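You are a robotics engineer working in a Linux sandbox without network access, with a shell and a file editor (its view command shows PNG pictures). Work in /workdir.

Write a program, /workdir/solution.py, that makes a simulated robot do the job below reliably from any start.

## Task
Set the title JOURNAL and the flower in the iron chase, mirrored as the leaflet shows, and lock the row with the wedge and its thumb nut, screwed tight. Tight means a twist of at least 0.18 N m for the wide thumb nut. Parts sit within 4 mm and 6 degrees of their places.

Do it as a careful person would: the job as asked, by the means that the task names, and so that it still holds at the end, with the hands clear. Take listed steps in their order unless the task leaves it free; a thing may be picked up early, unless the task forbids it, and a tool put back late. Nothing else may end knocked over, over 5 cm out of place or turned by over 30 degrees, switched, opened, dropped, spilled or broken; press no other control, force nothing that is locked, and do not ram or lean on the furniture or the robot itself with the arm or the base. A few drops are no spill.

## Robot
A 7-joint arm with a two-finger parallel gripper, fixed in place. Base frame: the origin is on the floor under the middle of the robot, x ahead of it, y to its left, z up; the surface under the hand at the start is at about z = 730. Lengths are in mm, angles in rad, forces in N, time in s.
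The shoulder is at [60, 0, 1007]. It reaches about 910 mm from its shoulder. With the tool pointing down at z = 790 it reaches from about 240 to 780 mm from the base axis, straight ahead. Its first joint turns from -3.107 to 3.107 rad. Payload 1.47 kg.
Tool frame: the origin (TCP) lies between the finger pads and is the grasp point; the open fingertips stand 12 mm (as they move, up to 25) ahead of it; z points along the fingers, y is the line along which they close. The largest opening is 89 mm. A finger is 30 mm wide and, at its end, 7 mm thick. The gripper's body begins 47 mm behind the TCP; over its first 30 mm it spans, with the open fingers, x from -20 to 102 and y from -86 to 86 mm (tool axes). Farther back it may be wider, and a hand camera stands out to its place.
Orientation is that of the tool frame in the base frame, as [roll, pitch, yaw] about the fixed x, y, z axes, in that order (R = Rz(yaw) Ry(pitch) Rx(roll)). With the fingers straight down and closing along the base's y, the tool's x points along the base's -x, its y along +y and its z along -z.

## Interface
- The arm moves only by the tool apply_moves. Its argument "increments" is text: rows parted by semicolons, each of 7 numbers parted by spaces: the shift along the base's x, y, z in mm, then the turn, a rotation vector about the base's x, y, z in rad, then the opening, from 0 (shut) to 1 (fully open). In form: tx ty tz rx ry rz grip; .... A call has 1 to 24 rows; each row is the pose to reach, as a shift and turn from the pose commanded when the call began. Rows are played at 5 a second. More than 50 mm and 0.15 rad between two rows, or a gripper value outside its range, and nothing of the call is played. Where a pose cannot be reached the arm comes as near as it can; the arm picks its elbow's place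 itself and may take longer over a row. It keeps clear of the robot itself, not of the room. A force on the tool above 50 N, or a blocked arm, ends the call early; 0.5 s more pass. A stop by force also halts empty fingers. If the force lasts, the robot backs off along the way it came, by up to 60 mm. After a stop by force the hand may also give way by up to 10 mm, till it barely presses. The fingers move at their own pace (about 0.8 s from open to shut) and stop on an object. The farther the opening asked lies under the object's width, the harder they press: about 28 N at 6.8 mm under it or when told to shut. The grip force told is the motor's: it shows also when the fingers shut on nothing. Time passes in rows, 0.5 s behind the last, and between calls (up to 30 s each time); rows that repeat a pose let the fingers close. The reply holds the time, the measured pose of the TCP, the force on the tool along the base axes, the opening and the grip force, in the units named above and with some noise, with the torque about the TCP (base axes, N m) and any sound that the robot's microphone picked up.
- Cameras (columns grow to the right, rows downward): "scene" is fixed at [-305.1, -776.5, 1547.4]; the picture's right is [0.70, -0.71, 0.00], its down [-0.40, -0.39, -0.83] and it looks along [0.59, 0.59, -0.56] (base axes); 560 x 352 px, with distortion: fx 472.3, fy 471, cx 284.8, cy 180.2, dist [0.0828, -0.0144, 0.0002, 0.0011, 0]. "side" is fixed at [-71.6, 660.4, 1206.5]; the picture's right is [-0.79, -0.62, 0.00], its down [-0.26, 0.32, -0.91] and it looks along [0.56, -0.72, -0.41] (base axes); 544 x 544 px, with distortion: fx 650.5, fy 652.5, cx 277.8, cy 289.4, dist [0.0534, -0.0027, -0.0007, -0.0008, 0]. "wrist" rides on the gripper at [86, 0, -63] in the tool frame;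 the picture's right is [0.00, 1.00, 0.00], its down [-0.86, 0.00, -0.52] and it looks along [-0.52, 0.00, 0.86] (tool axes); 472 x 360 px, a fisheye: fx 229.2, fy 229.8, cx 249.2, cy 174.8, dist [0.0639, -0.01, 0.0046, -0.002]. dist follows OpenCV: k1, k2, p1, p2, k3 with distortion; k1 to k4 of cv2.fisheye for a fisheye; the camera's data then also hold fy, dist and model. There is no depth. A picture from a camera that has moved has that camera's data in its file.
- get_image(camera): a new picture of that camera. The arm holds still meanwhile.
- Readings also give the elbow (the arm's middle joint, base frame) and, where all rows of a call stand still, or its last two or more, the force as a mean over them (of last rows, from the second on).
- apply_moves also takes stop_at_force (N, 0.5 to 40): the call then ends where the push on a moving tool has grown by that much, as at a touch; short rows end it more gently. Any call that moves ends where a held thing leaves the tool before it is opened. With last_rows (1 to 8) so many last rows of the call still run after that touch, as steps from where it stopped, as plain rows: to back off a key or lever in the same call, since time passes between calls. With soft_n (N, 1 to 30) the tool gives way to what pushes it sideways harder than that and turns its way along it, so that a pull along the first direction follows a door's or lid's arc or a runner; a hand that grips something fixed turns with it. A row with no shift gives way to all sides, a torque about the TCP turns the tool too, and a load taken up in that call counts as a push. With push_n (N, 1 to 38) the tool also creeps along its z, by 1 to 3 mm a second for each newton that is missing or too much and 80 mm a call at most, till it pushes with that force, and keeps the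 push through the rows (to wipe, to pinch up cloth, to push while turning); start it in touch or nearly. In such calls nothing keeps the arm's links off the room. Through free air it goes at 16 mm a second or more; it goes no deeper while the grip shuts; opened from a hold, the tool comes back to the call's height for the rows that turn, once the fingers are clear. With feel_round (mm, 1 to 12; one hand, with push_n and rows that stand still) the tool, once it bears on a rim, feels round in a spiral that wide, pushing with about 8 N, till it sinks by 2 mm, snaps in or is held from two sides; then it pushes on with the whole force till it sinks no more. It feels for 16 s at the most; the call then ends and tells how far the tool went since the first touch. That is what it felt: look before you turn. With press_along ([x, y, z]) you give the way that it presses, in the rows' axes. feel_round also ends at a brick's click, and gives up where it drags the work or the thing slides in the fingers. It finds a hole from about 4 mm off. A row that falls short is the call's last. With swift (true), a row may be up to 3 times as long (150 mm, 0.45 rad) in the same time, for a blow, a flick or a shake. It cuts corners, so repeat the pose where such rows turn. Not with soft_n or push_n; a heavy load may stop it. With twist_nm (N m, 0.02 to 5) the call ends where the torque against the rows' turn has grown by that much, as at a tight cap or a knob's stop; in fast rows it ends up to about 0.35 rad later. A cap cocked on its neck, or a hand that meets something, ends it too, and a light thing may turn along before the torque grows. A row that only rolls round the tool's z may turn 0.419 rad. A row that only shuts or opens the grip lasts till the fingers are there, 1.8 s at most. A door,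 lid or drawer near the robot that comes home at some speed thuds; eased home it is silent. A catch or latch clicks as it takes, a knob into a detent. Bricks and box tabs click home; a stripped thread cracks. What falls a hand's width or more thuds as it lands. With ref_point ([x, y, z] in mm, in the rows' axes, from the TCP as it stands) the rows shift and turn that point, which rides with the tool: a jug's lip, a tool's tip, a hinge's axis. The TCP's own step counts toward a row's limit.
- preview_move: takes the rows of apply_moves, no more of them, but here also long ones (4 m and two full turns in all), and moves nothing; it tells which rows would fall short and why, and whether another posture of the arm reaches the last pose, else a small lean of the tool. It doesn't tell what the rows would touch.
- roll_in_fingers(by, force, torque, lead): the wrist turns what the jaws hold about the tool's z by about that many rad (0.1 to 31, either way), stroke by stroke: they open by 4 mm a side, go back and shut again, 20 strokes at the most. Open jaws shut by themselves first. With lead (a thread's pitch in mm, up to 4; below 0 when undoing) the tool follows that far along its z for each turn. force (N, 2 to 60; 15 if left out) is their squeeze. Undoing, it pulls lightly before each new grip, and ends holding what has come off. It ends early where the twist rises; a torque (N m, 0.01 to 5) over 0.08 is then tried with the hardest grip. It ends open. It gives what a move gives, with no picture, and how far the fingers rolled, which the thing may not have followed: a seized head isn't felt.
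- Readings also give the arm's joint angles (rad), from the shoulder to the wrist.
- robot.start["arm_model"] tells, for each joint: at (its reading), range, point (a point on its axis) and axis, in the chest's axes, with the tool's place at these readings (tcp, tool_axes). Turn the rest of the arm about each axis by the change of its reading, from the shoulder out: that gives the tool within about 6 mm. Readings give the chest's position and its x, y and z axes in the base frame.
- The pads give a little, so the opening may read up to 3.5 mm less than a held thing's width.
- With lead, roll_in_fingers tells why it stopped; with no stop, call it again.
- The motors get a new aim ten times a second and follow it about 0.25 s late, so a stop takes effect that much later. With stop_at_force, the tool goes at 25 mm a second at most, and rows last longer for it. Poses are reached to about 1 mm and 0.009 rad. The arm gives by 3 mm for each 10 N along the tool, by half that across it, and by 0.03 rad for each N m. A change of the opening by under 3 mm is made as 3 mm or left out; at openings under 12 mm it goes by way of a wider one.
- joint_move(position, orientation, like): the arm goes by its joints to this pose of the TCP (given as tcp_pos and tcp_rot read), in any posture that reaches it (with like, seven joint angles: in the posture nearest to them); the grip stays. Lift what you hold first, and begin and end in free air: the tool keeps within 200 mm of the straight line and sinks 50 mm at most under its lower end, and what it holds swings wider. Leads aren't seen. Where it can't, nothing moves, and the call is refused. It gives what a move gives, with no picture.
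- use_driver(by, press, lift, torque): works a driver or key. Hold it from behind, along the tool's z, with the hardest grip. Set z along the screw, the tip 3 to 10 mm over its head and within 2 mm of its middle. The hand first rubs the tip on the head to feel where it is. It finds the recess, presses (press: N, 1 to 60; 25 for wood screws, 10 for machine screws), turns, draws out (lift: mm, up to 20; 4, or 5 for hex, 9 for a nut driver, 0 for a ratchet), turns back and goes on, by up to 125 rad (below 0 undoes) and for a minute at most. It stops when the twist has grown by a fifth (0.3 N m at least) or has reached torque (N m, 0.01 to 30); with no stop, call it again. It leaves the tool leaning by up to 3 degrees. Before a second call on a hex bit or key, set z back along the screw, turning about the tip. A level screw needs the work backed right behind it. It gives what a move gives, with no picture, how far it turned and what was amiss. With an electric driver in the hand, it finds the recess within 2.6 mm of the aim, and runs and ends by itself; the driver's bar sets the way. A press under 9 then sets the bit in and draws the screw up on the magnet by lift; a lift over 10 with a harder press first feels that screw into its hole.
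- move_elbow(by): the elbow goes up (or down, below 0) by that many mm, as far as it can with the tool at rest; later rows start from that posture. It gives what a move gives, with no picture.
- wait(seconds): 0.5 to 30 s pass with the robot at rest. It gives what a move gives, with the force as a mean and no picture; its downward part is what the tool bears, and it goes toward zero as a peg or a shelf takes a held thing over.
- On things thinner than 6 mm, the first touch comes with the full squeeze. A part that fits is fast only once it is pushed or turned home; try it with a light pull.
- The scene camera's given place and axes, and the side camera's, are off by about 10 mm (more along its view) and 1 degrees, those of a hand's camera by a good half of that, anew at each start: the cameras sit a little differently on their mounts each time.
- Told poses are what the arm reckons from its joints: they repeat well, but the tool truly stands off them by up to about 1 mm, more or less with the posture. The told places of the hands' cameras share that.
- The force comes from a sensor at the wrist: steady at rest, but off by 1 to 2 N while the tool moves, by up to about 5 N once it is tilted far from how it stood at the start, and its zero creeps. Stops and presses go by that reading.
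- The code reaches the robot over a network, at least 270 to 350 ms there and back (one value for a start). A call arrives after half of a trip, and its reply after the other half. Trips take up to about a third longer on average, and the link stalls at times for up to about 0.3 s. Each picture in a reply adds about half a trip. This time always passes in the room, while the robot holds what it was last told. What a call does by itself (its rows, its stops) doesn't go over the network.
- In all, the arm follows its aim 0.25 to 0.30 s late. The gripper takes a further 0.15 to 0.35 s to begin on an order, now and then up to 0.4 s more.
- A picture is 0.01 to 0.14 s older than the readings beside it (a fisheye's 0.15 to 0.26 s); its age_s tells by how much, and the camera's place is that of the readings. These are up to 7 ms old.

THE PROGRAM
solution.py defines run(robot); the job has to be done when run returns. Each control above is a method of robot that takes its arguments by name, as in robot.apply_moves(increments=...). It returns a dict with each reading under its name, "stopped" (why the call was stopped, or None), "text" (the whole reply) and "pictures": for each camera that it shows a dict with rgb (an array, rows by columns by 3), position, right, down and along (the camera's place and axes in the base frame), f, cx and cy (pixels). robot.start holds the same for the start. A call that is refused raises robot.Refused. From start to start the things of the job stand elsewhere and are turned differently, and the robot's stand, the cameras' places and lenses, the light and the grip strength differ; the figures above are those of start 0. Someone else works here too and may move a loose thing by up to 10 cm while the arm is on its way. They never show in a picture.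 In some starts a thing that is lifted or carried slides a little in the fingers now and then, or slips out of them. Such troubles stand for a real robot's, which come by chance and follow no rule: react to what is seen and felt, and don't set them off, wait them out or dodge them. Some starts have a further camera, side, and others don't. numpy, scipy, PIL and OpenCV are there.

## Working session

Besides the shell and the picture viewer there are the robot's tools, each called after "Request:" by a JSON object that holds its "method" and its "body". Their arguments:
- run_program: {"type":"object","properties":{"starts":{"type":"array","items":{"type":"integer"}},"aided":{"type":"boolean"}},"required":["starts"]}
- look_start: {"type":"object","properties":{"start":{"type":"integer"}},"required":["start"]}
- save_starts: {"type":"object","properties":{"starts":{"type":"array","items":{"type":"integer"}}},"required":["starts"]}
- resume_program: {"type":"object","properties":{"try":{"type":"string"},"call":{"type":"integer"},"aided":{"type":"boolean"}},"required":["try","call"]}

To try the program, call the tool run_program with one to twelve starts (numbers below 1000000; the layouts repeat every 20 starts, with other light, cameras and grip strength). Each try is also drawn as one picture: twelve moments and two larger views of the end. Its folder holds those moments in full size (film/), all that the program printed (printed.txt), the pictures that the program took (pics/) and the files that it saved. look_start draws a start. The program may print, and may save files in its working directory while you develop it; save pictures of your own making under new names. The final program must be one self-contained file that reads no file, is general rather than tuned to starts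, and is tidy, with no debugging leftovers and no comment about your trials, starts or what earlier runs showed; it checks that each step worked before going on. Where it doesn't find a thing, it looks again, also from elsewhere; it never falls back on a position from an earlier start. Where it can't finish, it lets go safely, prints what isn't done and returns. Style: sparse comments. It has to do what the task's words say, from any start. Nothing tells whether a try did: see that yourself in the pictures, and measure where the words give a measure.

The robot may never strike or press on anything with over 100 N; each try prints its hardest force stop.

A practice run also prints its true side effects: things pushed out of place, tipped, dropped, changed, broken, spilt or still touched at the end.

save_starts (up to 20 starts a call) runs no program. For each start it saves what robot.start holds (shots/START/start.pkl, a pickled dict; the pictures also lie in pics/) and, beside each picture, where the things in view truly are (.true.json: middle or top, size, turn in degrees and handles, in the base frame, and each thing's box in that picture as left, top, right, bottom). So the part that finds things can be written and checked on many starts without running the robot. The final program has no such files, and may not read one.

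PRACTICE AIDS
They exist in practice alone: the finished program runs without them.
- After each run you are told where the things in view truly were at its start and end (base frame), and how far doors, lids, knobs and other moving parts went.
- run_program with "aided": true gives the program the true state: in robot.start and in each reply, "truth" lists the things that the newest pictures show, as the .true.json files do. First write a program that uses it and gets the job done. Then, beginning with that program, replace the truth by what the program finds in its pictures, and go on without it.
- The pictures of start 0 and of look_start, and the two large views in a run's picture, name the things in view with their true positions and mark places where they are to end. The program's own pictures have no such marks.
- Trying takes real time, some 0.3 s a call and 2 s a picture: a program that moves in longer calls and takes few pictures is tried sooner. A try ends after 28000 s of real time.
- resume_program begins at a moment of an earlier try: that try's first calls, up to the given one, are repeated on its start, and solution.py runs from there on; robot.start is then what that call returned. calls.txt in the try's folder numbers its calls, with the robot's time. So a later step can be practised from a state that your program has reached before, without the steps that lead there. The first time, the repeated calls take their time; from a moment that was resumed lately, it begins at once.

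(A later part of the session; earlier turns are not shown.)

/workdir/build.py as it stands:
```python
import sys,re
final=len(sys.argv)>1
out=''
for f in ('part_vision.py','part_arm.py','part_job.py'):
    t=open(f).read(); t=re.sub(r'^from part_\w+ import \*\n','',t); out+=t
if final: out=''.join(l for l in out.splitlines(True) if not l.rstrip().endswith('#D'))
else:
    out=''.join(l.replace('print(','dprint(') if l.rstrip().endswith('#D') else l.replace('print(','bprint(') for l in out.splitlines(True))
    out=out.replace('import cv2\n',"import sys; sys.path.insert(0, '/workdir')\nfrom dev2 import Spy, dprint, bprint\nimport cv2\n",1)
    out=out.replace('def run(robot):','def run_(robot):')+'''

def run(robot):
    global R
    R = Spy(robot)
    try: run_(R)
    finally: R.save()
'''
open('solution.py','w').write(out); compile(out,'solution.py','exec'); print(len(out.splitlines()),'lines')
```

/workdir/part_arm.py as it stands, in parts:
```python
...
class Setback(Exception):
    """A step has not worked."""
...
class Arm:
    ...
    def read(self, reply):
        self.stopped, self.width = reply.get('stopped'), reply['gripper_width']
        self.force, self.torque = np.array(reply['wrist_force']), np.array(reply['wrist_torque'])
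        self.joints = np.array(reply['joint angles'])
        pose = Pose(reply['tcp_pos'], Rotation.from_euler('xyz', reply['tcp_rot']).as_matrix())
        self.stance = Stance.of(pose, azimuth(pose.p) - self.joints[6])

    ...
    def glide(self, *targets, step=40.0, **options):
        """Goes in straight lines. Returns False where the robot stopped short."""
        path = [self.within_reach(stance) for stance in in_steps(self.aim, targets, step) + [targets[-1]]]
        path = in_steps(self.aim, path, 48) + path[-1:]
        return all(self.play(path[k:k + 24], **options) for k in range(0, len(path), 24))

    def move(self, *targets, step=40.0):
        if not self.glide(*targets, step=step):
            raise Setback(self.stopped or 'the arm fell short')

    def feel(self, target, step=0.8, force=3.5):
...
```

```bash
cd /workdir && cat part_vision.py
```

```text
"""Sets JOURNAL and the flower in the iron chase and locks the row with the wedge and its thumb nut."""
import cv2
import numpy as np
from scipy import ndimage
from scipy.optimize import least_squares
from scipy.spatial.transform import Rotation

PI = np.pi
ROW = ['J', 'O', 'U', 'R', 'N', 'A', 'L', 'flower']

# Heights above the table, and places along the chase (its x points to the closed end), in mm.
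TRAY_FLOOR, CHASE_FLOOR, LOW_WALL, HIGH_WALL, STUD_TOP, NUT_TOP = 4.0, 10.0, 14.0, 22.0, 29.0, 32.0
CLOSED_END, STUD_X = 124.3, -105.2
BODY = 30.0


# ---------------------------------------------------------------- geometry

def wrap(angle):
    return (angle + PI) % (2 * PI) - PI


def unit(v):
    return v / (np.linalg.norm(v, axis=-1, keepdims=True) + 1e-12)


def direction(angle):
    return np.array([np.cos(angle), np.sin(angle), 0.0])


def turn(vector):
    return Rotation.from_rotvec(vector).as_matrix()


class Pose:
    def __init__(self, p=(0, 0, 0), R=np.eye(3)):
        self.p, self.R = np.array(p, float), R

    def __call__(self, points):
        return np.asarray(points, float) @ self.R.T + self.p

    def __matmul__(self, other):
        return Pose(self(other.p), self.R @ other.R)

    def inverse(self):
        return Pose(-self.p @ self.R, self.R.T)

    def nudged(self, step):
        return self @ Pose(step[:3], turn(step[3:]))

    def shifted(self, by):
        return Pose(self.p + by, self.R)

    def at_height(self, z):
        return Pose([*self.p[:2], z], self.R)

    @property
    def yaw(self):
        return np.arctan2(self.R[1, 0], self.R[0, 0])

    @property
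    def lean(self):
        return np.arccos(min(1.0, abs(self.R[2, 2])))


def level(x, y, z, yaw):
    return Pose([x, y, z], turn([0, 0, yaw]))


def hits(origins, rays, boxes, nearest=0.0, farthest=np.inf):
    """Which rays meet one of the boxes (rows of x0, x1, y0, y1, z0, z1)?"""
    rays = np.where(abs(rays) < 1e-9, 1e-9, rays)[..., None, :]
    origins = origins[..., None, :]
    a, b = (boxes[:, 0::2] - origins) / rays, (boxes[:, 1::2] - origins) / rays
    enter, leave = np.minimum(a, b).max(-1), np.maximum(a, b).min(-1)
    return ((leave > enter) & (leave > nearest) & (enter < farthest)).any(-1)


def fingertip(gap):
    """How far the fingertips stand ahead of the TCP at this opening."""
    return float(np.interp(gap, [0, 14, 30, 40, 50, 70, 89], [24.4, 25.4, 25.2, 24.2, 23.0, 19.0, 12.4]))


# ---------------------------------------------------------------- shapes of the parts

def circle(radius, count):
    normals = np.array([direction(a) for a in np.arange(count) * 2 * PI / count])
    return radius * normals, np.cross([0, 0, 1], normals), normals


def line(a, b, normal, step):
    a, b = np.array(a, float), np.array(b, float)
    count = max(2, int(np.linalg.norm(b - a) / step))
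    points = a + (np.arange(count)[:, None] + 1) / (count + 1) * (b - a)
    return points, np.tile(unit(b - a), (count, 1)), np.tile(unit(np.array(normal, float)), (count, 1))


def join(edges):
    return tuple(np.vstack(part) for part in zip(*edges))


def silhouette(boxes, eye, step):
    """Points, tangents and outward normals of the boxes' level edges that stand out against the background."""
    edges = []
    for x0, x1, y0, y1, z0, z1 in boxes:
        for z, up in ((z0, -1), (z1, 1)):
            edges += [line((x0, y, z), (x1, y, z), (0, out, up), step) for y, out in ((y0, -1), (y1, 1))]
            edges += [line((x, y0, z), (x, y1, z), (out, 0, up), step) for x, out in ((x0, -1), (x1, 1))]
    points, tangents, normals = join(edges)
    across = unit(np.cross(tangents, points - eye))
    across *= np.sign((across * normals).sum(1))[:, None]
    keep = np.ones(len(points), bool)
    for margin in (0.05, 2.0):
        keep &= ~hits(eye, points + margin * across - eye, boxes)
    return points[keep], tangents[keep], across[keep]


def arc(x, y, radius, start, end):
    return [(x + radius * np.cos(a), y + radius * np.sin(a)) for a in np.radians(np.linspace(start, end, 13))]


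class Block:
    """A type block. Its origin is the middle of the face; y is up in the mirrored glyph."""
    height, depth, channel = 22.0, BODY, 'wood'
    grip_point = (0, 0, -7.5)

    def __init__(self, name, width, strokes, pen=2.15, symmetric=False):
        self.name, self.width, self.symmetric = name, width, symmetric
        x, y = np.meshgrid(np.arange(-80, 81) * 0.2, np.arange(-80, 81) * 0.2)
        grid = np.stack([x, y], -1)
        self.clear = np.full(x.shape, np.inf)
        for stroke in map(np.array, strokes):
            for a, b in zip(stroke, stroke[1:]):
                t = np.clip((grid - a) @ (b - a) / ((b - a) @ (b - a) + 1e-9), 0, 1)
                self.clear = np.minimum(self.clear, np.linalg.norm(grid - a - t[..., None] * (b - a), axis=-1) - pen)
        contours, _ = cv2.findContours((self.clear < 0).astype(np.uint8), cv2.RETR_LIST, cv2.CHAIN_APPROX_NONE)
        j, i = np.vstack(contours)[::5, 0].T
        dy, dx = np.gradient(ndimage.gaussian_filter(self.clear, 2), 0.2)
        normals = np.stack([dx[i, j], dy[i, j], 0 * i], 1)
        smooth = np.linalg.norm(normals, axis=1) > 0.93
        normals = unit(normals)
        points = np.stack([x[i, j], y[i, j], 0 * i], 1) - self.clear[i, j][:, None] * normals
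        self.outline = points[smooth], np.cross([0, 0, 1], normals[smooth]), normals[smooth]

    def edges(self, eye):
        """The glyph stands 1 mm proud: its foot shows on the near side, its top on the far side."""
        points, tangents, normals = self.outline
        far = (normals * (eye - points)).sum(1) < 0
        return points + np.outer(far, [0, 0, 1]), tangents, normals

    def face(self, blur=0.9):
        """Points 1 mm apart on the face, and how much bare wood shows at each."""
        columns = int(self.width - 1.6) // 2
        x, y = np.meshgrid(np.arange(-columns, columns + 1.0), np.arange(-14, 15.0))
        bare = ndimage.gaussian_filter((self.clear > 0).astype(np.float32), blur / 0.2)
        return np.stack([x, y, 0 * x + 0.5], -1), bare[(80 + 5 * y).astype(int), (80 + 5 * x).astype(int)]


class Wedge:
    """Its origin is the top of the hole; x points to the end that meets the row."""
    name, height, width, depth, channel, symmetric = 'wedge', 12.0, 61.0, BODY, 'colour', False
    grip_point = (12, 0, -6)
    boxes = np.array([[-18.5, 42.5, -15, 15, -12, 0]])

    def edges(self, eye):
        return join([silhouette(self.boxes, eye, 2.5), circle(3.5, 28)])


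class Nut:
    """Its origin is the top of the hole."""
    name, height, width, depth, channel, symmetric = 'nut', 10.0, 25.6, 25.6, 'colour', True
    grip_point = (0, 0, -7.5)

    def edges(self, eye):
        points, tangents, normals = circle(12.4, 48)
        far = normals @ unit(eye) < 0.1
        return join([(points[far], tangents[far], normals[far]), circle(3.3, 28)])


class Chase:
    """Its origin is on the table under its middle."""
    name, channel = 'chase', 'wood'
    boxes = np.array([[-61.9, 136, -36, 36, 4, HIGH_WALL], [-124.3, -61.9, -36, 36, 4, LOW_WALL],
                      [-136, -124.3, -36, 36, 4, 18]])

    def edges(self, eye):
        """The outline, without the middle of a far end, which the parts may hide."""
        edges = silhouette(self.boxes, eye, 3.0)
        x, y, _ = edges[0].T
        hidden = (abs(y) < 22) & (x * (x - eye[0]) > 0)
        return tuple(values[~hidden] for values in edges)


CAP = 10.85
BLOCKS = {block.name: block for block in (
    Block('J', 16.8, [[(-4.45, CAP)] + arc(0, -6.4, 4.45, 180, 360) + [(4.45, -5.9)]]),
    Block('O', 24.0, [arc(0, 2.8, 8.05, 0, 180) + arc(0, -2.8, 8.05, 180, 360) + [(8.05, 2.8)]], symmetric=True),
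    Block('U', 22.7, [[(-7.45, CAP)] + arc(0, -3.4, 7.45, 180, 360) + [(7.45, CAP)]]),
    Block('R', 21.7, [[(6.9, -CAP), (6.9, CAP)] + arc(-1.3, 5.45, 5.4, 90, 270) + [(6.9, 0.05)],
                      [(0.3, 0), (-6.9, -CAP)]]),
    Block('N', 25.0, [[(-8.7, CAP), (-8.7, -CAP), (8.7, CAP), (8.7, -CAP)]], symmetric=True),
    Block('A', 26.4, [[(-9.3, -CAP), (0, CAP), (9.3, -CAP)], [(-6.5, -4.3), (6.5, -4.3)]]),
    Block('L', 19.2, [[(5.65, CAP), (5.65, -CAP), (-5.65, -CAP)]]),
    Block('flower', 28.0, [[petal, petal] for petal in ((6.9, 0), (-6.9, 0), (0, 6.9), (0, -6.9))], 4.7, True),
    Block('E', 20.4, [[(-6.1, CAP), (6.1, CAP), (6.1, -CAP), (-6.1, -CAP)], [(6.1, 0), (-3.7, 0)]]),
    Block('T', 18.0, [[(-5.1, CAP), (5.1, CAP)], [(0, CAP), (0, -CAP)]]),
    Block('K', 26.7, [[(9.5, CAP), (9.5, -CAP)], [(-9.5, CAP), (9.5, -2)], [(2.5, 2.5), (-9.5, -CAP)]]))}
WEDGE, NUT, CHASE = Wedge(), Nut(), Chase()


# ---------------------------------------------------------------- the hand camera

MOUNT = Pose([86, 0, -63], Rotation.from_matrix([[0, -0.856, -0.517], [1, 0, 0], [0, -0.517, 0.856]]).as_matrix())
WOODINESS = np.float32([0.5, 1.0, -0.8])


class Picture:
    def __init__(self, data, gap, correction):
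        self.data, self.gap = data, gap
        axes = np.array([data['right'], data['down'], data['along']]).T
        self.told = Pose(data['position'], Rotation.from_matrix(axes).as_matrix())
        self.tool = self.told @ MOUNT.inverse()
        self.correct(correction)
        self.rgb = np.asarray(data['rgb'], np.float32)
        soft = cv2.GaussianBlur(self.rgb, (0, 0), 0.6)
        self.channels = {'wood': (soft @ WOODINESS)[..., None], 'colour': np.log(soft + 15)}
        self.usable = self._usable()

    def correct(self, correction):
        self.camera = self.told.nudged(correction)
        self.eye = self.camera.p

    def _usable(self):
        """The pixels inside the lens's circle that the gripper leaves free."""
        height, width = self.rgb.shape[:2]
        pixels = np.stack(np.meshgrid(np.arange(width), np.arange(height)), -1)
        rays = self.rays(pixels[::2, ::2])
        inner, tip = self.gap / 2, fingertip(self.gap)
        boxes = [[-45, 45, -90, 90, -200, -42]]
        for y0, y1 in ((inner - 0.5, inner + 13), (-inner - 13, -inner + 0.5)):
            boxes += [[-17, 17, y0, y1, -60, tip + 1.5]]
        for y0, y1 in ((inner - 6, 100), (-100, -inner + 6)):
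            boxes += [[-22, 22, y0, y1, -100, tip - 45]]
        free = ~hits(self.tool.inverse()(self.eye), rays @ self.tool.R, np.array(boxes))
        free &= rays @ self.camera.R[:, 2] > np.cos(0.98)
        free = cv2.resize(free.astype(np.uint8), (width, height), interpolation=cv2.INTER_NEAREST)
        return cv2.erode(free, np.ones((5, 5), np.uint8), borderValue=0).astype(np.float32)

    def cover(self, part, pose):
        """Counts the pixels of a held part as hidden."""
        x0, x1 = (-18.5, 42.5) if part is WEDGE else (-part.width / 2, part.width / 2)
        corners = [[x, y, z] for x in (x0 - 2, x1 + 2) for y in (-16.5, 16.5) for z in (2, -part.height - 3)]
        cv2.fillConvexPoly(self.usable, cv2.convexHull(np.round(self.project(pose(corners))).astype(np.int32)), 0)

    def _stretch(self, angle):
        k, q = self.data['dist'], angle * angle
        return 1 + q * (k[0] + q * (k[1] + q * (k[2] + q * k[3])))

    def project(self, points):
        d, v = self.data, (np.asarray(points, float) - self.eye) @ self.camera.R
        radius = np.hypot(v[..., 0], v[..., 1]) + 1e-9
        angle = np.minimum(np.arctan2(radius, v[..., 2]), 1.5)
        scale = angle * self._stretch(angle) / radius
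        return np.stack([d['f'] * scale * v[..., 0] + d['cx'], d['fy'] * scale * v[..., 1] + d['cy']], -1)

    def rays(self, pixels):
        d = self.data
        a, b = (pixels[..., 0] - d['cx']) / d['f'], (pixels[..., 1] - d['cy']) / d['fy']
        angle = radius = np.hypot(a, b) + 1e-9
        for _ in range(6):
            angle = radius / self._stretch(angle)
        return np.stack([a / radius * np.sin(angle), b / radius * np.sin(angle), np.cos(angle)], -1) @ self.camera.R.T

    def read(self, image, points):
        """The image's values where these points of the room show."""
        pixels = self.project(points).astype(np.float32)
        flat = pixels if pixels.ndim == 3 else pixels.reshape(1, -1, 2)
        values = cv2.remap(image, flat[..., 0], flat[..., 1], cv2.INTER_LINEAR)
        return values.reshape(pixels.shape[:-1] + values.shape[2:])

    def shows(self, points):
        return self.read(self.usable, points) > 0.99


def plane(pose, half_x, half_y, step):
    """A grid of points in the pose's xy plane."""
    nx, ny = int(half_x / step), int(half_y / step)
    x, y = np.meshgrid(np.arange(-nx, nx + 1) * step, np.arange(-ny, ny + 1) * step)
    return pose(np.stack([x, y, 0 * x], -1))


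def find_edges(picture, part, pose, reach):
    """Looks for the part's edges within reach (px) of where the pose puts them."""
    points, tangents, normals = part.edges(pose.inverse()(picture.eye))
    seen = picture.shows(pose(points))
    points, tangents, normals = points[seen], tangents[seen], normals[seen]
    pixels = picture.project(pose(points))
    along = unit(picture.project(pose(points + 0.1 * tangents)) - pixels)
    out = along[:, ::-1] * [1, -1]
    out *= np.sign(((picture.project(pose(points + 0.1 * normals)) - pixels) * out).sum(1))[:, None]
    offsets = np.arange(-reach - 1, reach + 1.01, 0.25)
    spots = (pixels[:, None, None] + offsets[:, None, None] * out[:, None, None]
             + np.array([-0.8, 0, 0.8])[:, None] * along[:, None, None])
    image = picture.channels[part.channel]
    profile = np.stack([ndimage.map_coordinates(layer, [spots[..., 1], spots[..., 0]], order=1, mode='nearest').mean(2)
                        for layer in image.transpose(2, 0, 1)], -1)
    slope = profile[:, 6:] - profile[:, :-6]
    slope = slope[..., 0] if part.channel == 'wood' else np.linalg.norm(slope, axis=-1)
    slope = ndimage.gaussian_filter1d(slope, 1.5, axis=1, mode='nearest')
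    peak = slope.argmax(1)
    inner = np.clip(peak, 1, slope.shape[1] - 2)
    before, top, after = (slope[np.arange(len(peak)), inner + k] for k in (-1, 0, 1))
    offset = offsets[inner + 3] + 0.125 * (before - after) / np.minimum(before - 2 * top + after, -1e-9)
    found = (peak == inner) & (top > (2.5 if part.channel == 'wood' else 0.03))
    return points, pixels + np.clip(offset, -reach - 1, reach + 1)[:, None] * out, out, found


def fit(picture, part, pose, reaches=(3, 2, 1.5), freedom=(10, 10, 0, 0, 0, 0.2)):
    """Fits the pose to the edges. Returns it, the share of edge points that agree, and its uncertainty."""
    freedom = np.array(freedom, float)
    state = np.zeros(6)
    for reach in reaches:
        points, targets, out, found = find_edges(picture, part, pose.nudged(state * freedom), reach)
        if found.sum() < 12:
            return pose, 0.0, freedom
        errors = [((picture.project(pose.nudged((state + step) * freedom)(points)) - targets) * out).sum(1)
                  for step in np.vstack([np.zeros(6), 1e-3 * np.eye(6)])]
        error, slopes = errors[0], (np.array(errors[1:]) - errors[0]).T / 1e-3
        for scale in (0.6, 0.35, 0.25, 0.25):
            weight = found / (1 + (error / (scale * reach)) ** 2)
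            normal = slopes.T @ (weight[:, None] * slopes) + np.eye(6)
            step = -np.linalg.solve(normal, slopes.T @ (weight * error) + state)
            state, error = state + step, error + slopes @ step
    doubt = freedom * np.sqrt(np.diag(np.linalg.inv(normal)))
    return pose.nudged(state * freedom), float(np.mean(found & (abs(error) < 0.8))), doubt


def peaks(score, least, spacing, most):
    rows, columns = np.nonzero((score == ndimage.maximum_filter(score, spacing)) & (score > least))
    return sorted(zip(rows, columns), key=lambda place: -score[place])[:most]


def likeness(picture, block, pose):
    """How well the picture shows this block's face at this pose, from 0 to 1."""
    points, bare = block.face(max(0.6, np.linalg.norm(pose.p - picture.eye) / 220))
    points = pose(points)
    seen = picture.shows(points)
    if seen.mean() < 0.8:
        return 0.0
    values, bare = picture.read(picture.channels['wood'], points)[seen], bare[seen]
    if bare.min() > 0.3:
        return 0.0
    wood, ink = (np.median(picture.read(picture.rgb, points)[seen][where], 0) + 1 for where in (bare > 0.7, bare <= 0.3))
    redness = ink[0] / ink[1] * wood[1] / wood[0]
    if (redness > 1.35) != (block.name == 'flower') or not 0.85 < wood[0] / wood[1] < 1.6 or values.std() < 2:
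        return 0.0
    flaws = [wood[2] / wood[1] - 0.9, (ink @ WOODINESS) / max(wood @ WOODINESS, 1) - 0.68, 0.85 - redness]
    return float(np.corrcoef(values, bare)[0, 1] - np.maximum(flaws, 0).sum())


def find_blocks(picture, middle, half, blocks, yaws):
    """Searches a square around middle (at the height of the faces). Returns (likeness, block, pose), best first."""
    guesses = []
    faces = [(block, block.face(1.1)[1]) for block in blocks]
    for yaw in yaws:
        points = plane(level(*middle, yaw), half + 15, half + 15, 1.0)
        seen = picture.shows(points) & (unit(points - picture.eye)[..., 2] < -0.5)
        seen = cv2.blur(seen.astype(np.float32), (17, 25)) > 0.85
        image = picture.read(picture.channels['wood'], points)
        image = image + np.float32(2) * (np.indices(image.shape).sum(0) % 2).astype(np.float32)
        for block, face in faces:
            rows, columns = face.shape[0] // 2, face.shape[1] // 2
            inside = np.s_[rows:-rows, columns:-columns]
            score = cv2.matchTemplate(image, face, cv2.TM_CCOEFF_NORMED) * seen[inside]
            if score.max() > 0.55:
                guesses += [(score[place], block, level(*points[inside][place], yaw)) for place in peaks(score, 0.55, 9, 3)]
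    results, tried = [], []
    for _, block, pose in sorted(guesses, key=lambda guess: -guess[0]):
        near = [other for other, place in tried if np.linalg.norm(place - pose.p) < 12]
        if block in near or len(near) > 2 or len(tried) > 60:
            continue
        tried.append((block, pose.p))
        pose, share, _ = fit(picture, block, pose)
        if share > 0.6:
            results.append((likeness(picture, block, pose), block, pose))
    kept = []
    for result in sorted(results, key=lambda result: -result[0]):
        if result[0] > 0.72 and all(np.linalg.norm(result[2].p - other[2].p) > 15 for other in kept):
            kept.append(result)
    return kept


def dark_holes(picture, middle, half):
    points = plane(level(*middle, 0), half + 10, half + 10, 0.7)
    image = np.log(picture.read(picture.rgb.max(2), points) + 8)
    image = cv2.GaussianBlur(image, (0, 0), 1.8)
    around = np.min([np.roll(image, np.round(10 * direction(a)[:2]).astype(int), (0, 1))
                     for a in np.arange(10) * PI / 5], 0)
    seen = cv2.erode(picture.shows(points).astype(np.uint8), np.ones((15, 15), np.uint8), borderValue=0)
    return [points[place] for place in peaks((around - image) * seen, 0.12, 9, 12)]


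def find_holed(picture, part, middle, half, yaws):
    """Searches for the wedge or the nut by its hole. Returns the pose, or None."""
    best, best_share = None, 0.6
    for hole in dark_holes(picture, middle, half):
        ring = picture.read(picture.rgb, hole + circle(7.5, 16)[0])
        red, green, blue = np.median(ring, 0) + 1
        if (blue < 0.52 * green and green < 1.1 * red) != (part is NUT) or green > 1.12 * red:
            continue
        poses = [level(*hole, yaw) for yaw in (yaws if part is WEDGE else yaws[:1])]
        pose, share, _ = fit(picture, part, max(poses, key=lambda pose: edge_contrast(picture, part, pose)))
        if share > best_share and edge_contrast(picture, part, pose) > 0.12:
            best, best_share = pose, share
    return best


def edge_contrast(picture, part, pose):
    points, _, normals = part.edges(pose.inverse()(picture.eye))
    inside, outside = (picture.read(picture.channels['colour'], pose(points + k * normals)) for k in (-2, 2))
    return np.minimum(np.linalg.norm(inside - outside, axis=1), 0.4) @ picture.shows(pose(points)) / len(points)


def find_chase(pictures, middle, half):
    """Searches for an iron frame of the chase's size. Returns the score and a pose, which may be end for end."""
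    step = 2.5
    points = plane(level(*middle, 0), half + 150, half + 150, step)
    iron, steepest = np.zeros(points.shape[:2], np.float32), np.full(points.shape[:2], 0.45)
    for picture in pictures:
        rgb = picture.read(picture.rgb, points)
        warmth = (rgb[..., :2].max(-1) - rgb[..., 2]) / (rgb.sum(-1) + 10)
        steep = -unit(points - picture.eye)[..., 2] * picture.shows(points)
        better = steep > steepest
        if better.any():
            cold = np.clip((np.percentile(warmth[steep > 0.45], 70) - warmth - 0.11) / 0.04, -1, 1)
            iron[better], steepest[better] = cold[better], steep[better]
    best = 0.0, None
    grid = plane(Pose(), 155, 155, step)
    for yaw in np.radians(np.arange(0, 180, 3)):
        x, y = abs(level(0, 0, 0, -yaw)(grid)[..., :2]).transpose(2, 0, 1)
        beyond = np.maximum(x - 136, y - 36)
        kernel = np.zeros(x.shape, np.float32)
        for zone, weight in (((beyond < -2) & (beyond > -16), 0.5), ((beyond > 3) & (y > 39) & (beyond < 14), -0.35),
                             ((beyond > 3) & (y <= 39) & (beyond < 14), -0.15)):
            kernel[zone] = weight / zone.sum()
        score = cv2.filter2D(iron, -1, kernel, borderType=cv2.BORDER_CONSTANT)
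        place = np.unravel_index(score.argmax(), score.shape)
        if score[place] > best[0]:
            best = float(score[place]), level(*points[place], yaw)
    return best


def stud_gleam(picture, chase):
    """How much brighter than the iron around it the place of the stud is; None if that is out of view."""
    axis = [[STUD_X, 0, z] for z in np.linspace(CHASE_FLOOR + 4, STUD_TOP, 12)]
    stud, around = (chase(np.vstack([circle(r, 8)[0] + point for r in radii for point in axis]))
                    for radii in ((0.7, 2), (7, 9)))
    if not picture.shows(stud).all():
        return None
    light = picture.rgb.mean(2)
    return np.percentile(picture.read(light, stud), 90) / (np.percentile(picture.read(light, around), 70) + 3)


def tint(picture, chase, points):
    """The colour at these points of the chase, as a multiple of the iron's."""
    iron = [[STUD_X + x, y, LOW_WALL] for x in (0, 10, 20, 30) for y in (-25, 25)]
    colour, iron = (np.median(picture.read(picture.rgb, chase(where)), 0) + 1 for where in (points, iron))
    return colour / iron


def shows_wedge(picture, chase):
    red, _, blue = tint(picture, chase, circle(5, 8)[0] + [STUD_X + 26, 0, CHASE_FLOOR + WEDGE.height])
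    return red > 1.25 * blue


def shows_nut(picture, chase):
    _, green, blue = tint(picture, chase, circle(8, 12)[0] + [STUD_X, 0, NUT_TOP + 2])
    return blue < 0.52 * green


def calibrate(sightings, correction, face_z):
    """Finds the camera's true seat on the hand, and the faces' height, from blocks seen in several pictures."""
    pictures = list({id(picture): picture for picture, _, _ in sightings}.values())
    names = sorted({name for _, name, _ in sightings})
    places = [np.median([pose.p[:2] for _, other, pose in sightings if other == name], 0) for name in names]
    pixels = [picture.project(pose([0, 0, 0.5])) for picture, _, pose in sightings]

    def miss(x):
        blocks, play = x[7:7 + 2 * len(names)].reshape(-1, 2), x[7 + 2 * len(names):].reshape(-1, 3)
        for picture in pictures:
            picture.correct(x[:6])
        errors = [picture.project([*blocks[names.index(name)], x[6] + 0.5] + play[pictures.index(picture)]) - pixel
                  for (picture, name, _), pixel in zip(sightings, pixels)]
        return np.concatenate([np.ravel(errors) / 0.2, play.ravel() / 0.25, x[:3] / 10, x[3:6] / 0.02])

    start = np.concatenate([correction, [face_z], *places, np.zeros(3 * len(pictures))])
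    solution = least_squares(miss, start, loss='soft_l1', f_scale=1.5, x_scale='jac')
    solution = least_squares(miss, solution.x, loss='cauchy', f_scale=2.0, x_scale='jac')
    scatter = 0.2 * np.percentile(abs(miss(solution.x)[:2 * len(sightings)]), 85)
    return solution.x[:6], solution.x[6], scatter
```

```bash
cd /workdir && python3 - <<'E'
t=open('part_arm.py').read()
t=t.replace("""        if not self.glide(*targets, step=step):
            raise Setback(self.stopped or 'the arm fell short')
""","""        arrived = self.glide(*targets, step=step)
        if not arrived and not self.stopped and np.linalg.norm(self.aim.p - targets[-1].p) < 12:
            arrived = self.glide(targets[-1])
        if not arrived:
            raise Setback(self.stopped or 'the arm fell short')
""")
open('part_arm.py','w').write(t)
E
python3 build.py && python3 smoke.py 021_start15 200; tail -32 /tmp/smoke/trace.txt | cut -c1-200
```

```text
1231 lines
wedge: the fingers missed the wedge
nut: the fingers met something beside the nut
nut: the arm fell short
nut: the arm fell short
nut: the arm fell short
nut: the arm fell short
Not done: nut, last look
  seen wedge [421.83 302.31   3.07] [0.25 0.14 0.93] [-0.02  0.63  0.93] -0.001
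256 gripped wedge t 0.0 p [np.float64(421.9), np.float64(288.9), np.float64(764.7)] [np.float64(3.138), np.float64(0.002), np.float64(1.431)] F [0.0, 0.0, 0.0] T [0.0, 0.0, 0.0] w 30.0 0.1 j7 -0.83073
  held wedge [-0.   -0.    0.82] lean 0.005 share 0.35 [0.   0.   0.27 0.   0.   0.  ] n 260 None
  track [-0.1  -0.61  0.34] 0.0014 0.98 [0.2  0.26 0.43] 0.0022
  lower 0 left -3.7 [0. 0. 0.]
  wedge left -3.7 [0. 0. 0.]
  track [-0.48  0.5  -0.49] -0.0018 0.97 [0.32 0.09 0.32] 0.0012
== STEP nut n 268
  track [-0.01 -0.   -0.03] -0.0000 0.97 [0.32 0.09 0.32] 0.0012
  seen nut [ 413.67 -417.72    3.7 ] [-0.04 -0.06  0.3 ] [-0.01 -0.2   0.3 ] -0.000
277 gripped nut t 0.0 p [np.float64(414.5), np.float64(-420.6), np.float64(759.8)] [np.float64(3.138), np.float64(0.001), np.float64(-1.57)] F [0.0, 0.0, 0.0] T [0.0, 0.0, 0.0] w 25.7 0.1 j7 0.7773808
  held nut [ 0.   -0.   -0.18] lean 0.004 share 0.29 [0.   0.   0.29 0.   0.   0.  ] n 281 None
  track [ 0.69  0.34 -0.36] 0.0024 0.91 [0.23 0.36 1.32] 0.0015
  lower 0 left -3.7 [0. 0. 0.]
285 turned t 0.0 p [np.float64(398.7), np.float64(-50.8), np.float64(779.6)] [np.float64(-3.138), np.float64(-0.0), np.float64(1.07)] F [0.0, 0.0, 0.0] T [0.0, 0.0, 0.0] w 25.7 0.1 j7 -1.1968553221656
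286 caught t 0.0 p [np.float64(398.7), np.float64(-50.8), np.float64(782.6)] [np.float64(-3.138), np.float64(-0.0), np.float64(1.07)] F [0.0, 0.0, 0.0] T [0.0, 0.0, 0.0] w 25.7 0.1 j7 -1.1968553221656
  track [-1.66 -1.75  0.41] 0.0092 0.97 [0.28 0.09 0.32] 0.0012
nut: the fingers met something beside the nut
295 SETBACK t 0.0 p [np.float64(401.4), np.float64(-50.5), np.float64(778.5)] [np.float64(-3.138), np.float64(0.002), np.float64(2.57)] F [0.0, 0.0, 0.0] T [0.0, 0.0, 0.0] w 37.6025 0.1 j7 -2.69564878
  track [-0.03  0.    0.03] 0.0001 0.97 [0.28 0.09 0.32] 0.0012
nut: the arm fell short
299 SETBACK t 0.0 p [np.float64(424.9), np.float64(-40.5), np.float64(825.4)] [np.float64(-3.14), np.float64(0.002), np.float64(0.25)] F [0.0, 0.0, 0.0] T [0.0, 0.0, 0.0] w 37.6025 0.1 j7 -0.345432268
  track [-0.  0.  0.] 0.0000 0.97 [0.28 0.09 0.32] 0.0012
nut: the arm fell short
306 SETBACK t 0.0 p [np.float64(424.9), np.float64(-40.5), np.float64(825.5)] [np.float64(-3.14), np.float64(0.002), np.float64(0.251)] F [0.0, 0.0, 0.0] T [0.0, 0.0, 0.0] w 37.6025 0.1 j7 -0.34561915
  track [-0.  0.  0.] 0.0000 0.97 [0.28 0.09 0.32] 0.0012
nut: the arm fell short
313 SETBACK t 0.0 p [np.float64(424.9), np.float64(-40.5), np.float64(825.4)] [np.float64(-3.14), np.float64(0.002), np.float64(0.251)] F [0.0, 0.0, 0.0] T [0.0, 0.0, 0.0] w 37.6025 0.1 j7 -0.34561908
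  track [-0.  0.  0.] 0.0000 0.97 [0.28 0.09 0.32] 0.0012
nut: the arm fell short
320 SETBACK t 0.0 p [np.float64(424.9), np.float64(-40.5), np.float64(825.5)] [np.float64(-3.14), np.float64(0.002), np.float64(0.251)] F [0.0, 0.0, 0.0] T [0.0, 0.0, 0.0] w 37.6025 0.1 j7 -0.34561908
Not done: nut, last look
```

Request:
{"method": "run_program", "body": {"starts": [12], "aided": true}}

```text
start 12: the program ran to its end; ended at 1037 s after 363 calls; force stops 0; side effects: none; picture: runs/022_start12/film.png
truly, at the start (base frame, mm): iron type chase middle [612.0, -107.0, 744.0], turned 157.0 degrees; letter j block middle [658.0, -486.0, 746.0], turned -83.0 degrees; letter o block middle [678.0, 118.0, 746.0], turned -85.0 degrees; letter u block middle [510.0, -379.0, 746.0], turned -84.0 degrees; letter r block middle [660.0, 232.0, 746.0], turned -83.0 degrees; letter n block middle [650.0, -370.0, 746.0], turned -82.0 degrees; letter a block middle [580.0, -375.0, 746.0], turned -83.0 degrees; letter l block middle [591.0, 222.0, 746.0], turned -85.0 degrees; flower ornament block middle [609.0, 107.0, 746.0], turned -79.0 degrees; dark wooden wedge middle [528.0, 171.0, 740.0], turned -81.0 degrees; wide thumb nut middle [517.0, -478.0, 739.0], turned -86.0 degrees; green type tray middle [600.0, 165.0, 734.0], turned -81.0 degrees; letter e block middle [669.0, 175.0, 746.0], turned -83.0 degrees
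truly, at the end (base frame, mm): iron type chase middle [612.0, -107.0, 744.0], turned 157.0 degrees; letter j block middle [506.0, -61.0, 752.0], turned 157.0 degrees; letter o block middle [524.0, -69.0, 752.0], turned 157.0 degrees; letter u block middle [546.0, -78.0, 752.0], turned 157.0 degrees; letter r block middle [566.0, -87.0, 752.0], turned 157.0 degrees; letter n block middle [588.0, -96.0, 752.0], turned 157.0 degrees; letter a block middle [612.0, -107.0, 752.0], turned 157.0 degrees; letter l block middle [633.0, -115.0, 752.0], turned 157.0 degrees; flower ornament block middle [655.0, -125.0, 752.0], turned 157.0 degrees; dark wooden wedge middle [697.0, -144.0, 746.0], turned 157.0 degrees; wide thumb nut middle [709.0, -148.0, 757.0], turned -49.0 degrees
The row is set and locked.
```

```bash
cd /workdir && cut -c1-210 runs/022_start12/trace.txt | grep -v '^  track' | head -90
```

```text
== STEP survey n 0
stock {'J': (array([ 667., -489.]), -83), 'O': (array([688., 114.]), -85), 'N': (array([ 657., -377.]), -82), 'L': (array([603., 214.]), -84), 'R': (array([668., 225.]), -82), 'flower': (array([621., 102.]), -7
cal 30 [-9.   -2.26 -8.17  0.55 -0.36  0.8 ] 755.02 0.13
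cal 35 [-8.64 -2.35 -8.18  0.53 -0.47  0.72] 754.8 0.12
cal 35 [-8.65 -2.39 -8.17  0.52 -0.47  0.72] 754.78 0.12
stock {'J': (array([ 658., -486.]), -84), 'O': (array([678., 117.]), -86), 'N': (array([ 650., -371.]), -82), 'L': (array([591., 221.]), -85), 'R': (array([660., 232.]), -83), 'flower': (array([609., 107.]), -7
chase 0.8 [(np.float64(1.49), 0.99, array([ 611.65, -107.61,  729.35]), np.float64(156.9)), (np.float64(0.92), 0.72, array([ 611.25, -107.52,  729.55]), np.float64(-22.9))]
== STEP J n 37
  seen J [ 657.75 -486.81    5.58] [ 0.15  0.18 -1.58] [ 0.36  0.73 -1.58] 0.007
47 gripped J t 127.8 p [657.6, -477.0, 771.9] [3.14, -0.351, -1.45] F [0.1, 0.3, 0.1] T [-0.04, 0.01, 0.0] w 29.9 27.7 j7 0.794  ['mean force: [0.18, 0.33, 0.12]']
  seen J [ 584.58 -434.33    4.74] [ 0.07  0.18 -0.74] [-0.15  0.58 -0.74] -0.011
60 gripped J t 153.8 p [585.2, -433.5, 772.4] [3.14, -0.003, -1.557] F [0.2, 0.4, 0.2] T [-0.06, 0.02, 0.0] w 29.9 27.6 j7 0.668  ['mean force: [0.08, 0.39, 0.08]']
  held J [-0.    0.   -0.51] lean 0.003 share 0.54 [0.   0.   0.15 0.   0.   0.  ] n 64 0
  lower 0 left -0.1 [0.2 0.7 0.6]
  pushed J True short 0.2
  row J [0.15 0.48 0.  ] -0.006
== STEP O n 76
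  seen O [678.05 116.68   4.35] [-0.01  0.09 -0.35] [-0.06  0.28 -0.35] 0.021
84 gripped O t 211.2 p [678.4, 118.2, 773.1] [3.14, 0.001, -1.48] F [0.0, 0.5, 0.5] T [-0.07, -0.01, 0.01] w 29.9 27.8 j7 1.576  ['mean force: [0.08, 0.56, 0.19]']
  held O [-0.    0.   -0.09] lean 0.004 share 0.56 [0.   0.   0.14 0.   0.   0.  ] n 88 1
  lower 0 left 0.6 [0.  0.6 0.4]
  pushed O True short 0.2
  row O [0.33 0.11 0.  ] 0.005
== STEP U n 100
  seen U [ 510.2  -380.32    4.52] [-0.04  0.13 -0.52] [-0.07  0.41 -0.52] -0.004
108 gripped U t 267.8 p [509.8, -379.5, 772.8] [3.138, -0.004, -1.454] F [0.1, 0.6, 0.5] T [-0.13, -0.01, 0.01] w 29.9 27.9 j7 0.618  ['mean force: [0.13, 0.64, 0.28]']
  held U [ 0.   -0.   -0.34] lean 0.004 share 0.57 [0.   0.   0.12 0.   0.   0.  ] n 112 1
  lower 0 left -0.1 [0.  0.7 0.5]
  pushed U True short 0.2
  row U [-0.04 -0.06  0.  ] 0.001
== STEP R n 124
  seen R [660.52 231.4    4.38] [ 0.15  0.12 -0.38] [-0.24  0.28 -0.38] 0.002
132 gripped R t 324.6 p [660.8, 232.2, 772.9] [3.138, 0.002, -1.449] F [0.2, 0.4, 0.3] T [-0.07, 0.03, 0.01] w 29.9 28.7 j7 1.777  ['mean force: [0.19, 0.51, 0.21]']
  held R [ 0.   -0.   -0.07] lean 0.007 share 0.67 [0.   0.   0.13 0.   0.   0.  ] n 136 0
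  lower 0 left -0.1 [0.  0.7 0.5]
  pushed R True short 0.0
  row R [ 0.2  -0.51  0.  ] -0.008
== STEP N n 148
  seen N [ 649.85 -371.23    4.95] [ 0.19  0.27 -0.95] [-0.44  0.71 -0.95] -0.004
156 gripped N t 381.9 p [650.3, -370.5, 772.8] [3.138, 0.002, -1.431] F [0.3, 0.3, 0.4] T [-0.05, 0.01, 0.01] w 29.9 27.7 j7 0.794  ['mean force: [0.21, 0.39, 0.14]']
  held N [-0.   -0.   -1.14] lean 0.005 share 0.54 [0.   0.   0.15 0.   0.   0.  ] n 160 0
  lower 0 left 0.4 [0.  0.7 0.9]
  pushed N True short 0.2
  row N [ 0.47 -0.11  0.  ] -0.005
== STEP A n 172
  seen A [ 579.92 -375.52    4.36] [-0.1   0.08 -0.36] [ 0.02  0.28 -0.36] -0.001
180 gripped A t 438.4 p [579.9, -374.6, 773.1] [3.14, 0.0, -1.445] F [-0.2, 0.7, 0.0] T [-0.09, -0.03, 0.01] w 29.9 27.9 j7 0.754  ['mean force: [-0.03, 0.58, -0.07]']
  held A [ 0.   -0.    0.36] lean 0.005 share 0.59 [0.   0.   0.14 0.   0.   0.  ] n 184 0
  lower 0 left 0.4 [0.  0.6 0.4]
  pushed A True short -0.1
  row A [-0.35 -0.22  0.  ] -0.000
== STEP L n 196
  seen L [591.48 220.62   4.97] [ 0.15  0.26 -0.97] [-0.36  0.75 -0.97] -0.020
204 gripped L t 494.3 p [592.0, 220.7, 772.0] [3.138, 0.004, -1.48] F [-0.1, 0.7, -0.2] T [-0.11, -0.02, 0.01] w 29.9 27.8 j7 1.922  ['mean force: [-0.01, 0.73, -0.33]']
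  held L [ 0.   -0.   -1.65] lean 0.007 share 0.78 [0.  0.  0.2 0.  0.  0. ] n 208 0
  lower 0 left 0.1 [-0.2  0.5  0.4]
  pushed L True short -0.1
  row L [-1.41 -0.28  0.  ] 0.009
  pushed L True short 0.3
  row L [ 0.27 -0.33  0.  ] -0.002
== STEP flower n 227
  seen flower [608.89 106.17   4.63] [ 0.03  0.17 -0.63] [-0.24  0.46 -0.63] -0.010
235 gripped flower t 565.3 p [609.7, 107.0, 772.4] [3.138, 0.002, -1.377] F [-0.2, 0.7, 0.1] T [-0.09, -0.04, 0.01] w 29.9 28.0 j7 1.642  ['mean force: [-0.17, 0.62, -0.06]']
  held flower [ 0.   -0.   -1.41] lean 0.005 share 0.72 [0.   0.   0.16 0.   0.   0.  ] n 239 0
  lower 0 left -0.3 [-0.5  0.7  0.9]
  pushed flower True short -0.0
  row flower [-0.18 -0.43  0.  ] 0.008
== STEP wedge n 252
  seen wedge [526.48 181.81   3.8 ] [ 0.17 -0.02  0.2 ] [-0.12 -0.16  0.2 ] 0.000
260 gripped wedge t 623.3 p [528.8, 170.9, 763.8] [3.139, 0.002, -1.417] F [-0.1, 0.7, -0.1] T [-0.1, -0.03, 0.01] w 29.9 27.8 j7 1.909  ['mean force: [-0.15, 0.57, -0.14]']
  held wedge [ 0.    0.   -0.22] lean 0.005 share 0.55 [0.  0.  0.2 0.  0.  0. ] n 264 0
  lower 0 left -0.0 [-0.6  0.7  0.8]
  wedge left -0.0 [-0.6  0.7  0.8]
== STEP nut n 272
  seen nut [ 516.45 -478.42    3.85] [0.   0.04 0.15] [-0.02  0.11  0.15] -0.000
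281 gripped nut t 668.4 p [516.5, -478.6, 760.7] [3.136, 0.0, 1.573] F [0.0, 0.4, 0.1] T [-0.07, -0.01, 0.02] w 26.0 27.8 j7 -2.128  ['mean force: [-0.05, 0.43, 0.19]']
  held nut [ 0.    0.   -0.12] lean 0.006 share 0.70 [0.   0.   0.18 0.   0.   0.  ] n 284 0
  lower 0 left -0.0 [-0.6  0.4 -0.1]
288 turned t 686.0 p [708.1, -148.8, 784.3] [3.142, 0.0, 0.927] F [-2.3, -1.1, 0.4] T [-0.14, 0.04, 0.03] w 25.5 27.7 j7 -0.956  
289 caught t 688.2 p [708.1, -148.8, 784.3] [3.141, 0.0, 0.929] F [-0.6, -0.7, -0.7] T [-0.14, 0.06, -0.02] w 25.5 27.8 j7 -0.958 stopped in row 6: the force on the tool changed by as much as was asked; the com
346 tight after 24 t 991.7 p [708.5, -148.5, 778.5] [-3.14, -0.001, 2.007] F [-0.4, 0.9, -0.1] T [-0.15, -0.06, 0.03] w 38.5 0.1 j7 -2.08 the twist at the wrist rose to the torque asked for ['mean force: [-0.33
348 tighter t 1012.4 p [708.8, -148.5, 777.7] [3.142, 0.004, 1.985] F [-0.3, 1.0, -0.2] T [-0.15, -0.07, 0.01] w 38.5 0.1 j7 -2.058 the twist at the wrist rose to the torque asked for ['mean force: [-0.85, 1.04
  nut top 1.4 True
== STEP last look n 355
  proof J [-0.06  0.55]
  proof O [ 0.02 -0.04]
  proof U [ 0.28 -0.  ]
  proof R [ 0.28 -0.44]
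  proof N [ 0.48 -0.1 ]
  proof A [ 0.5  -0.05]
```

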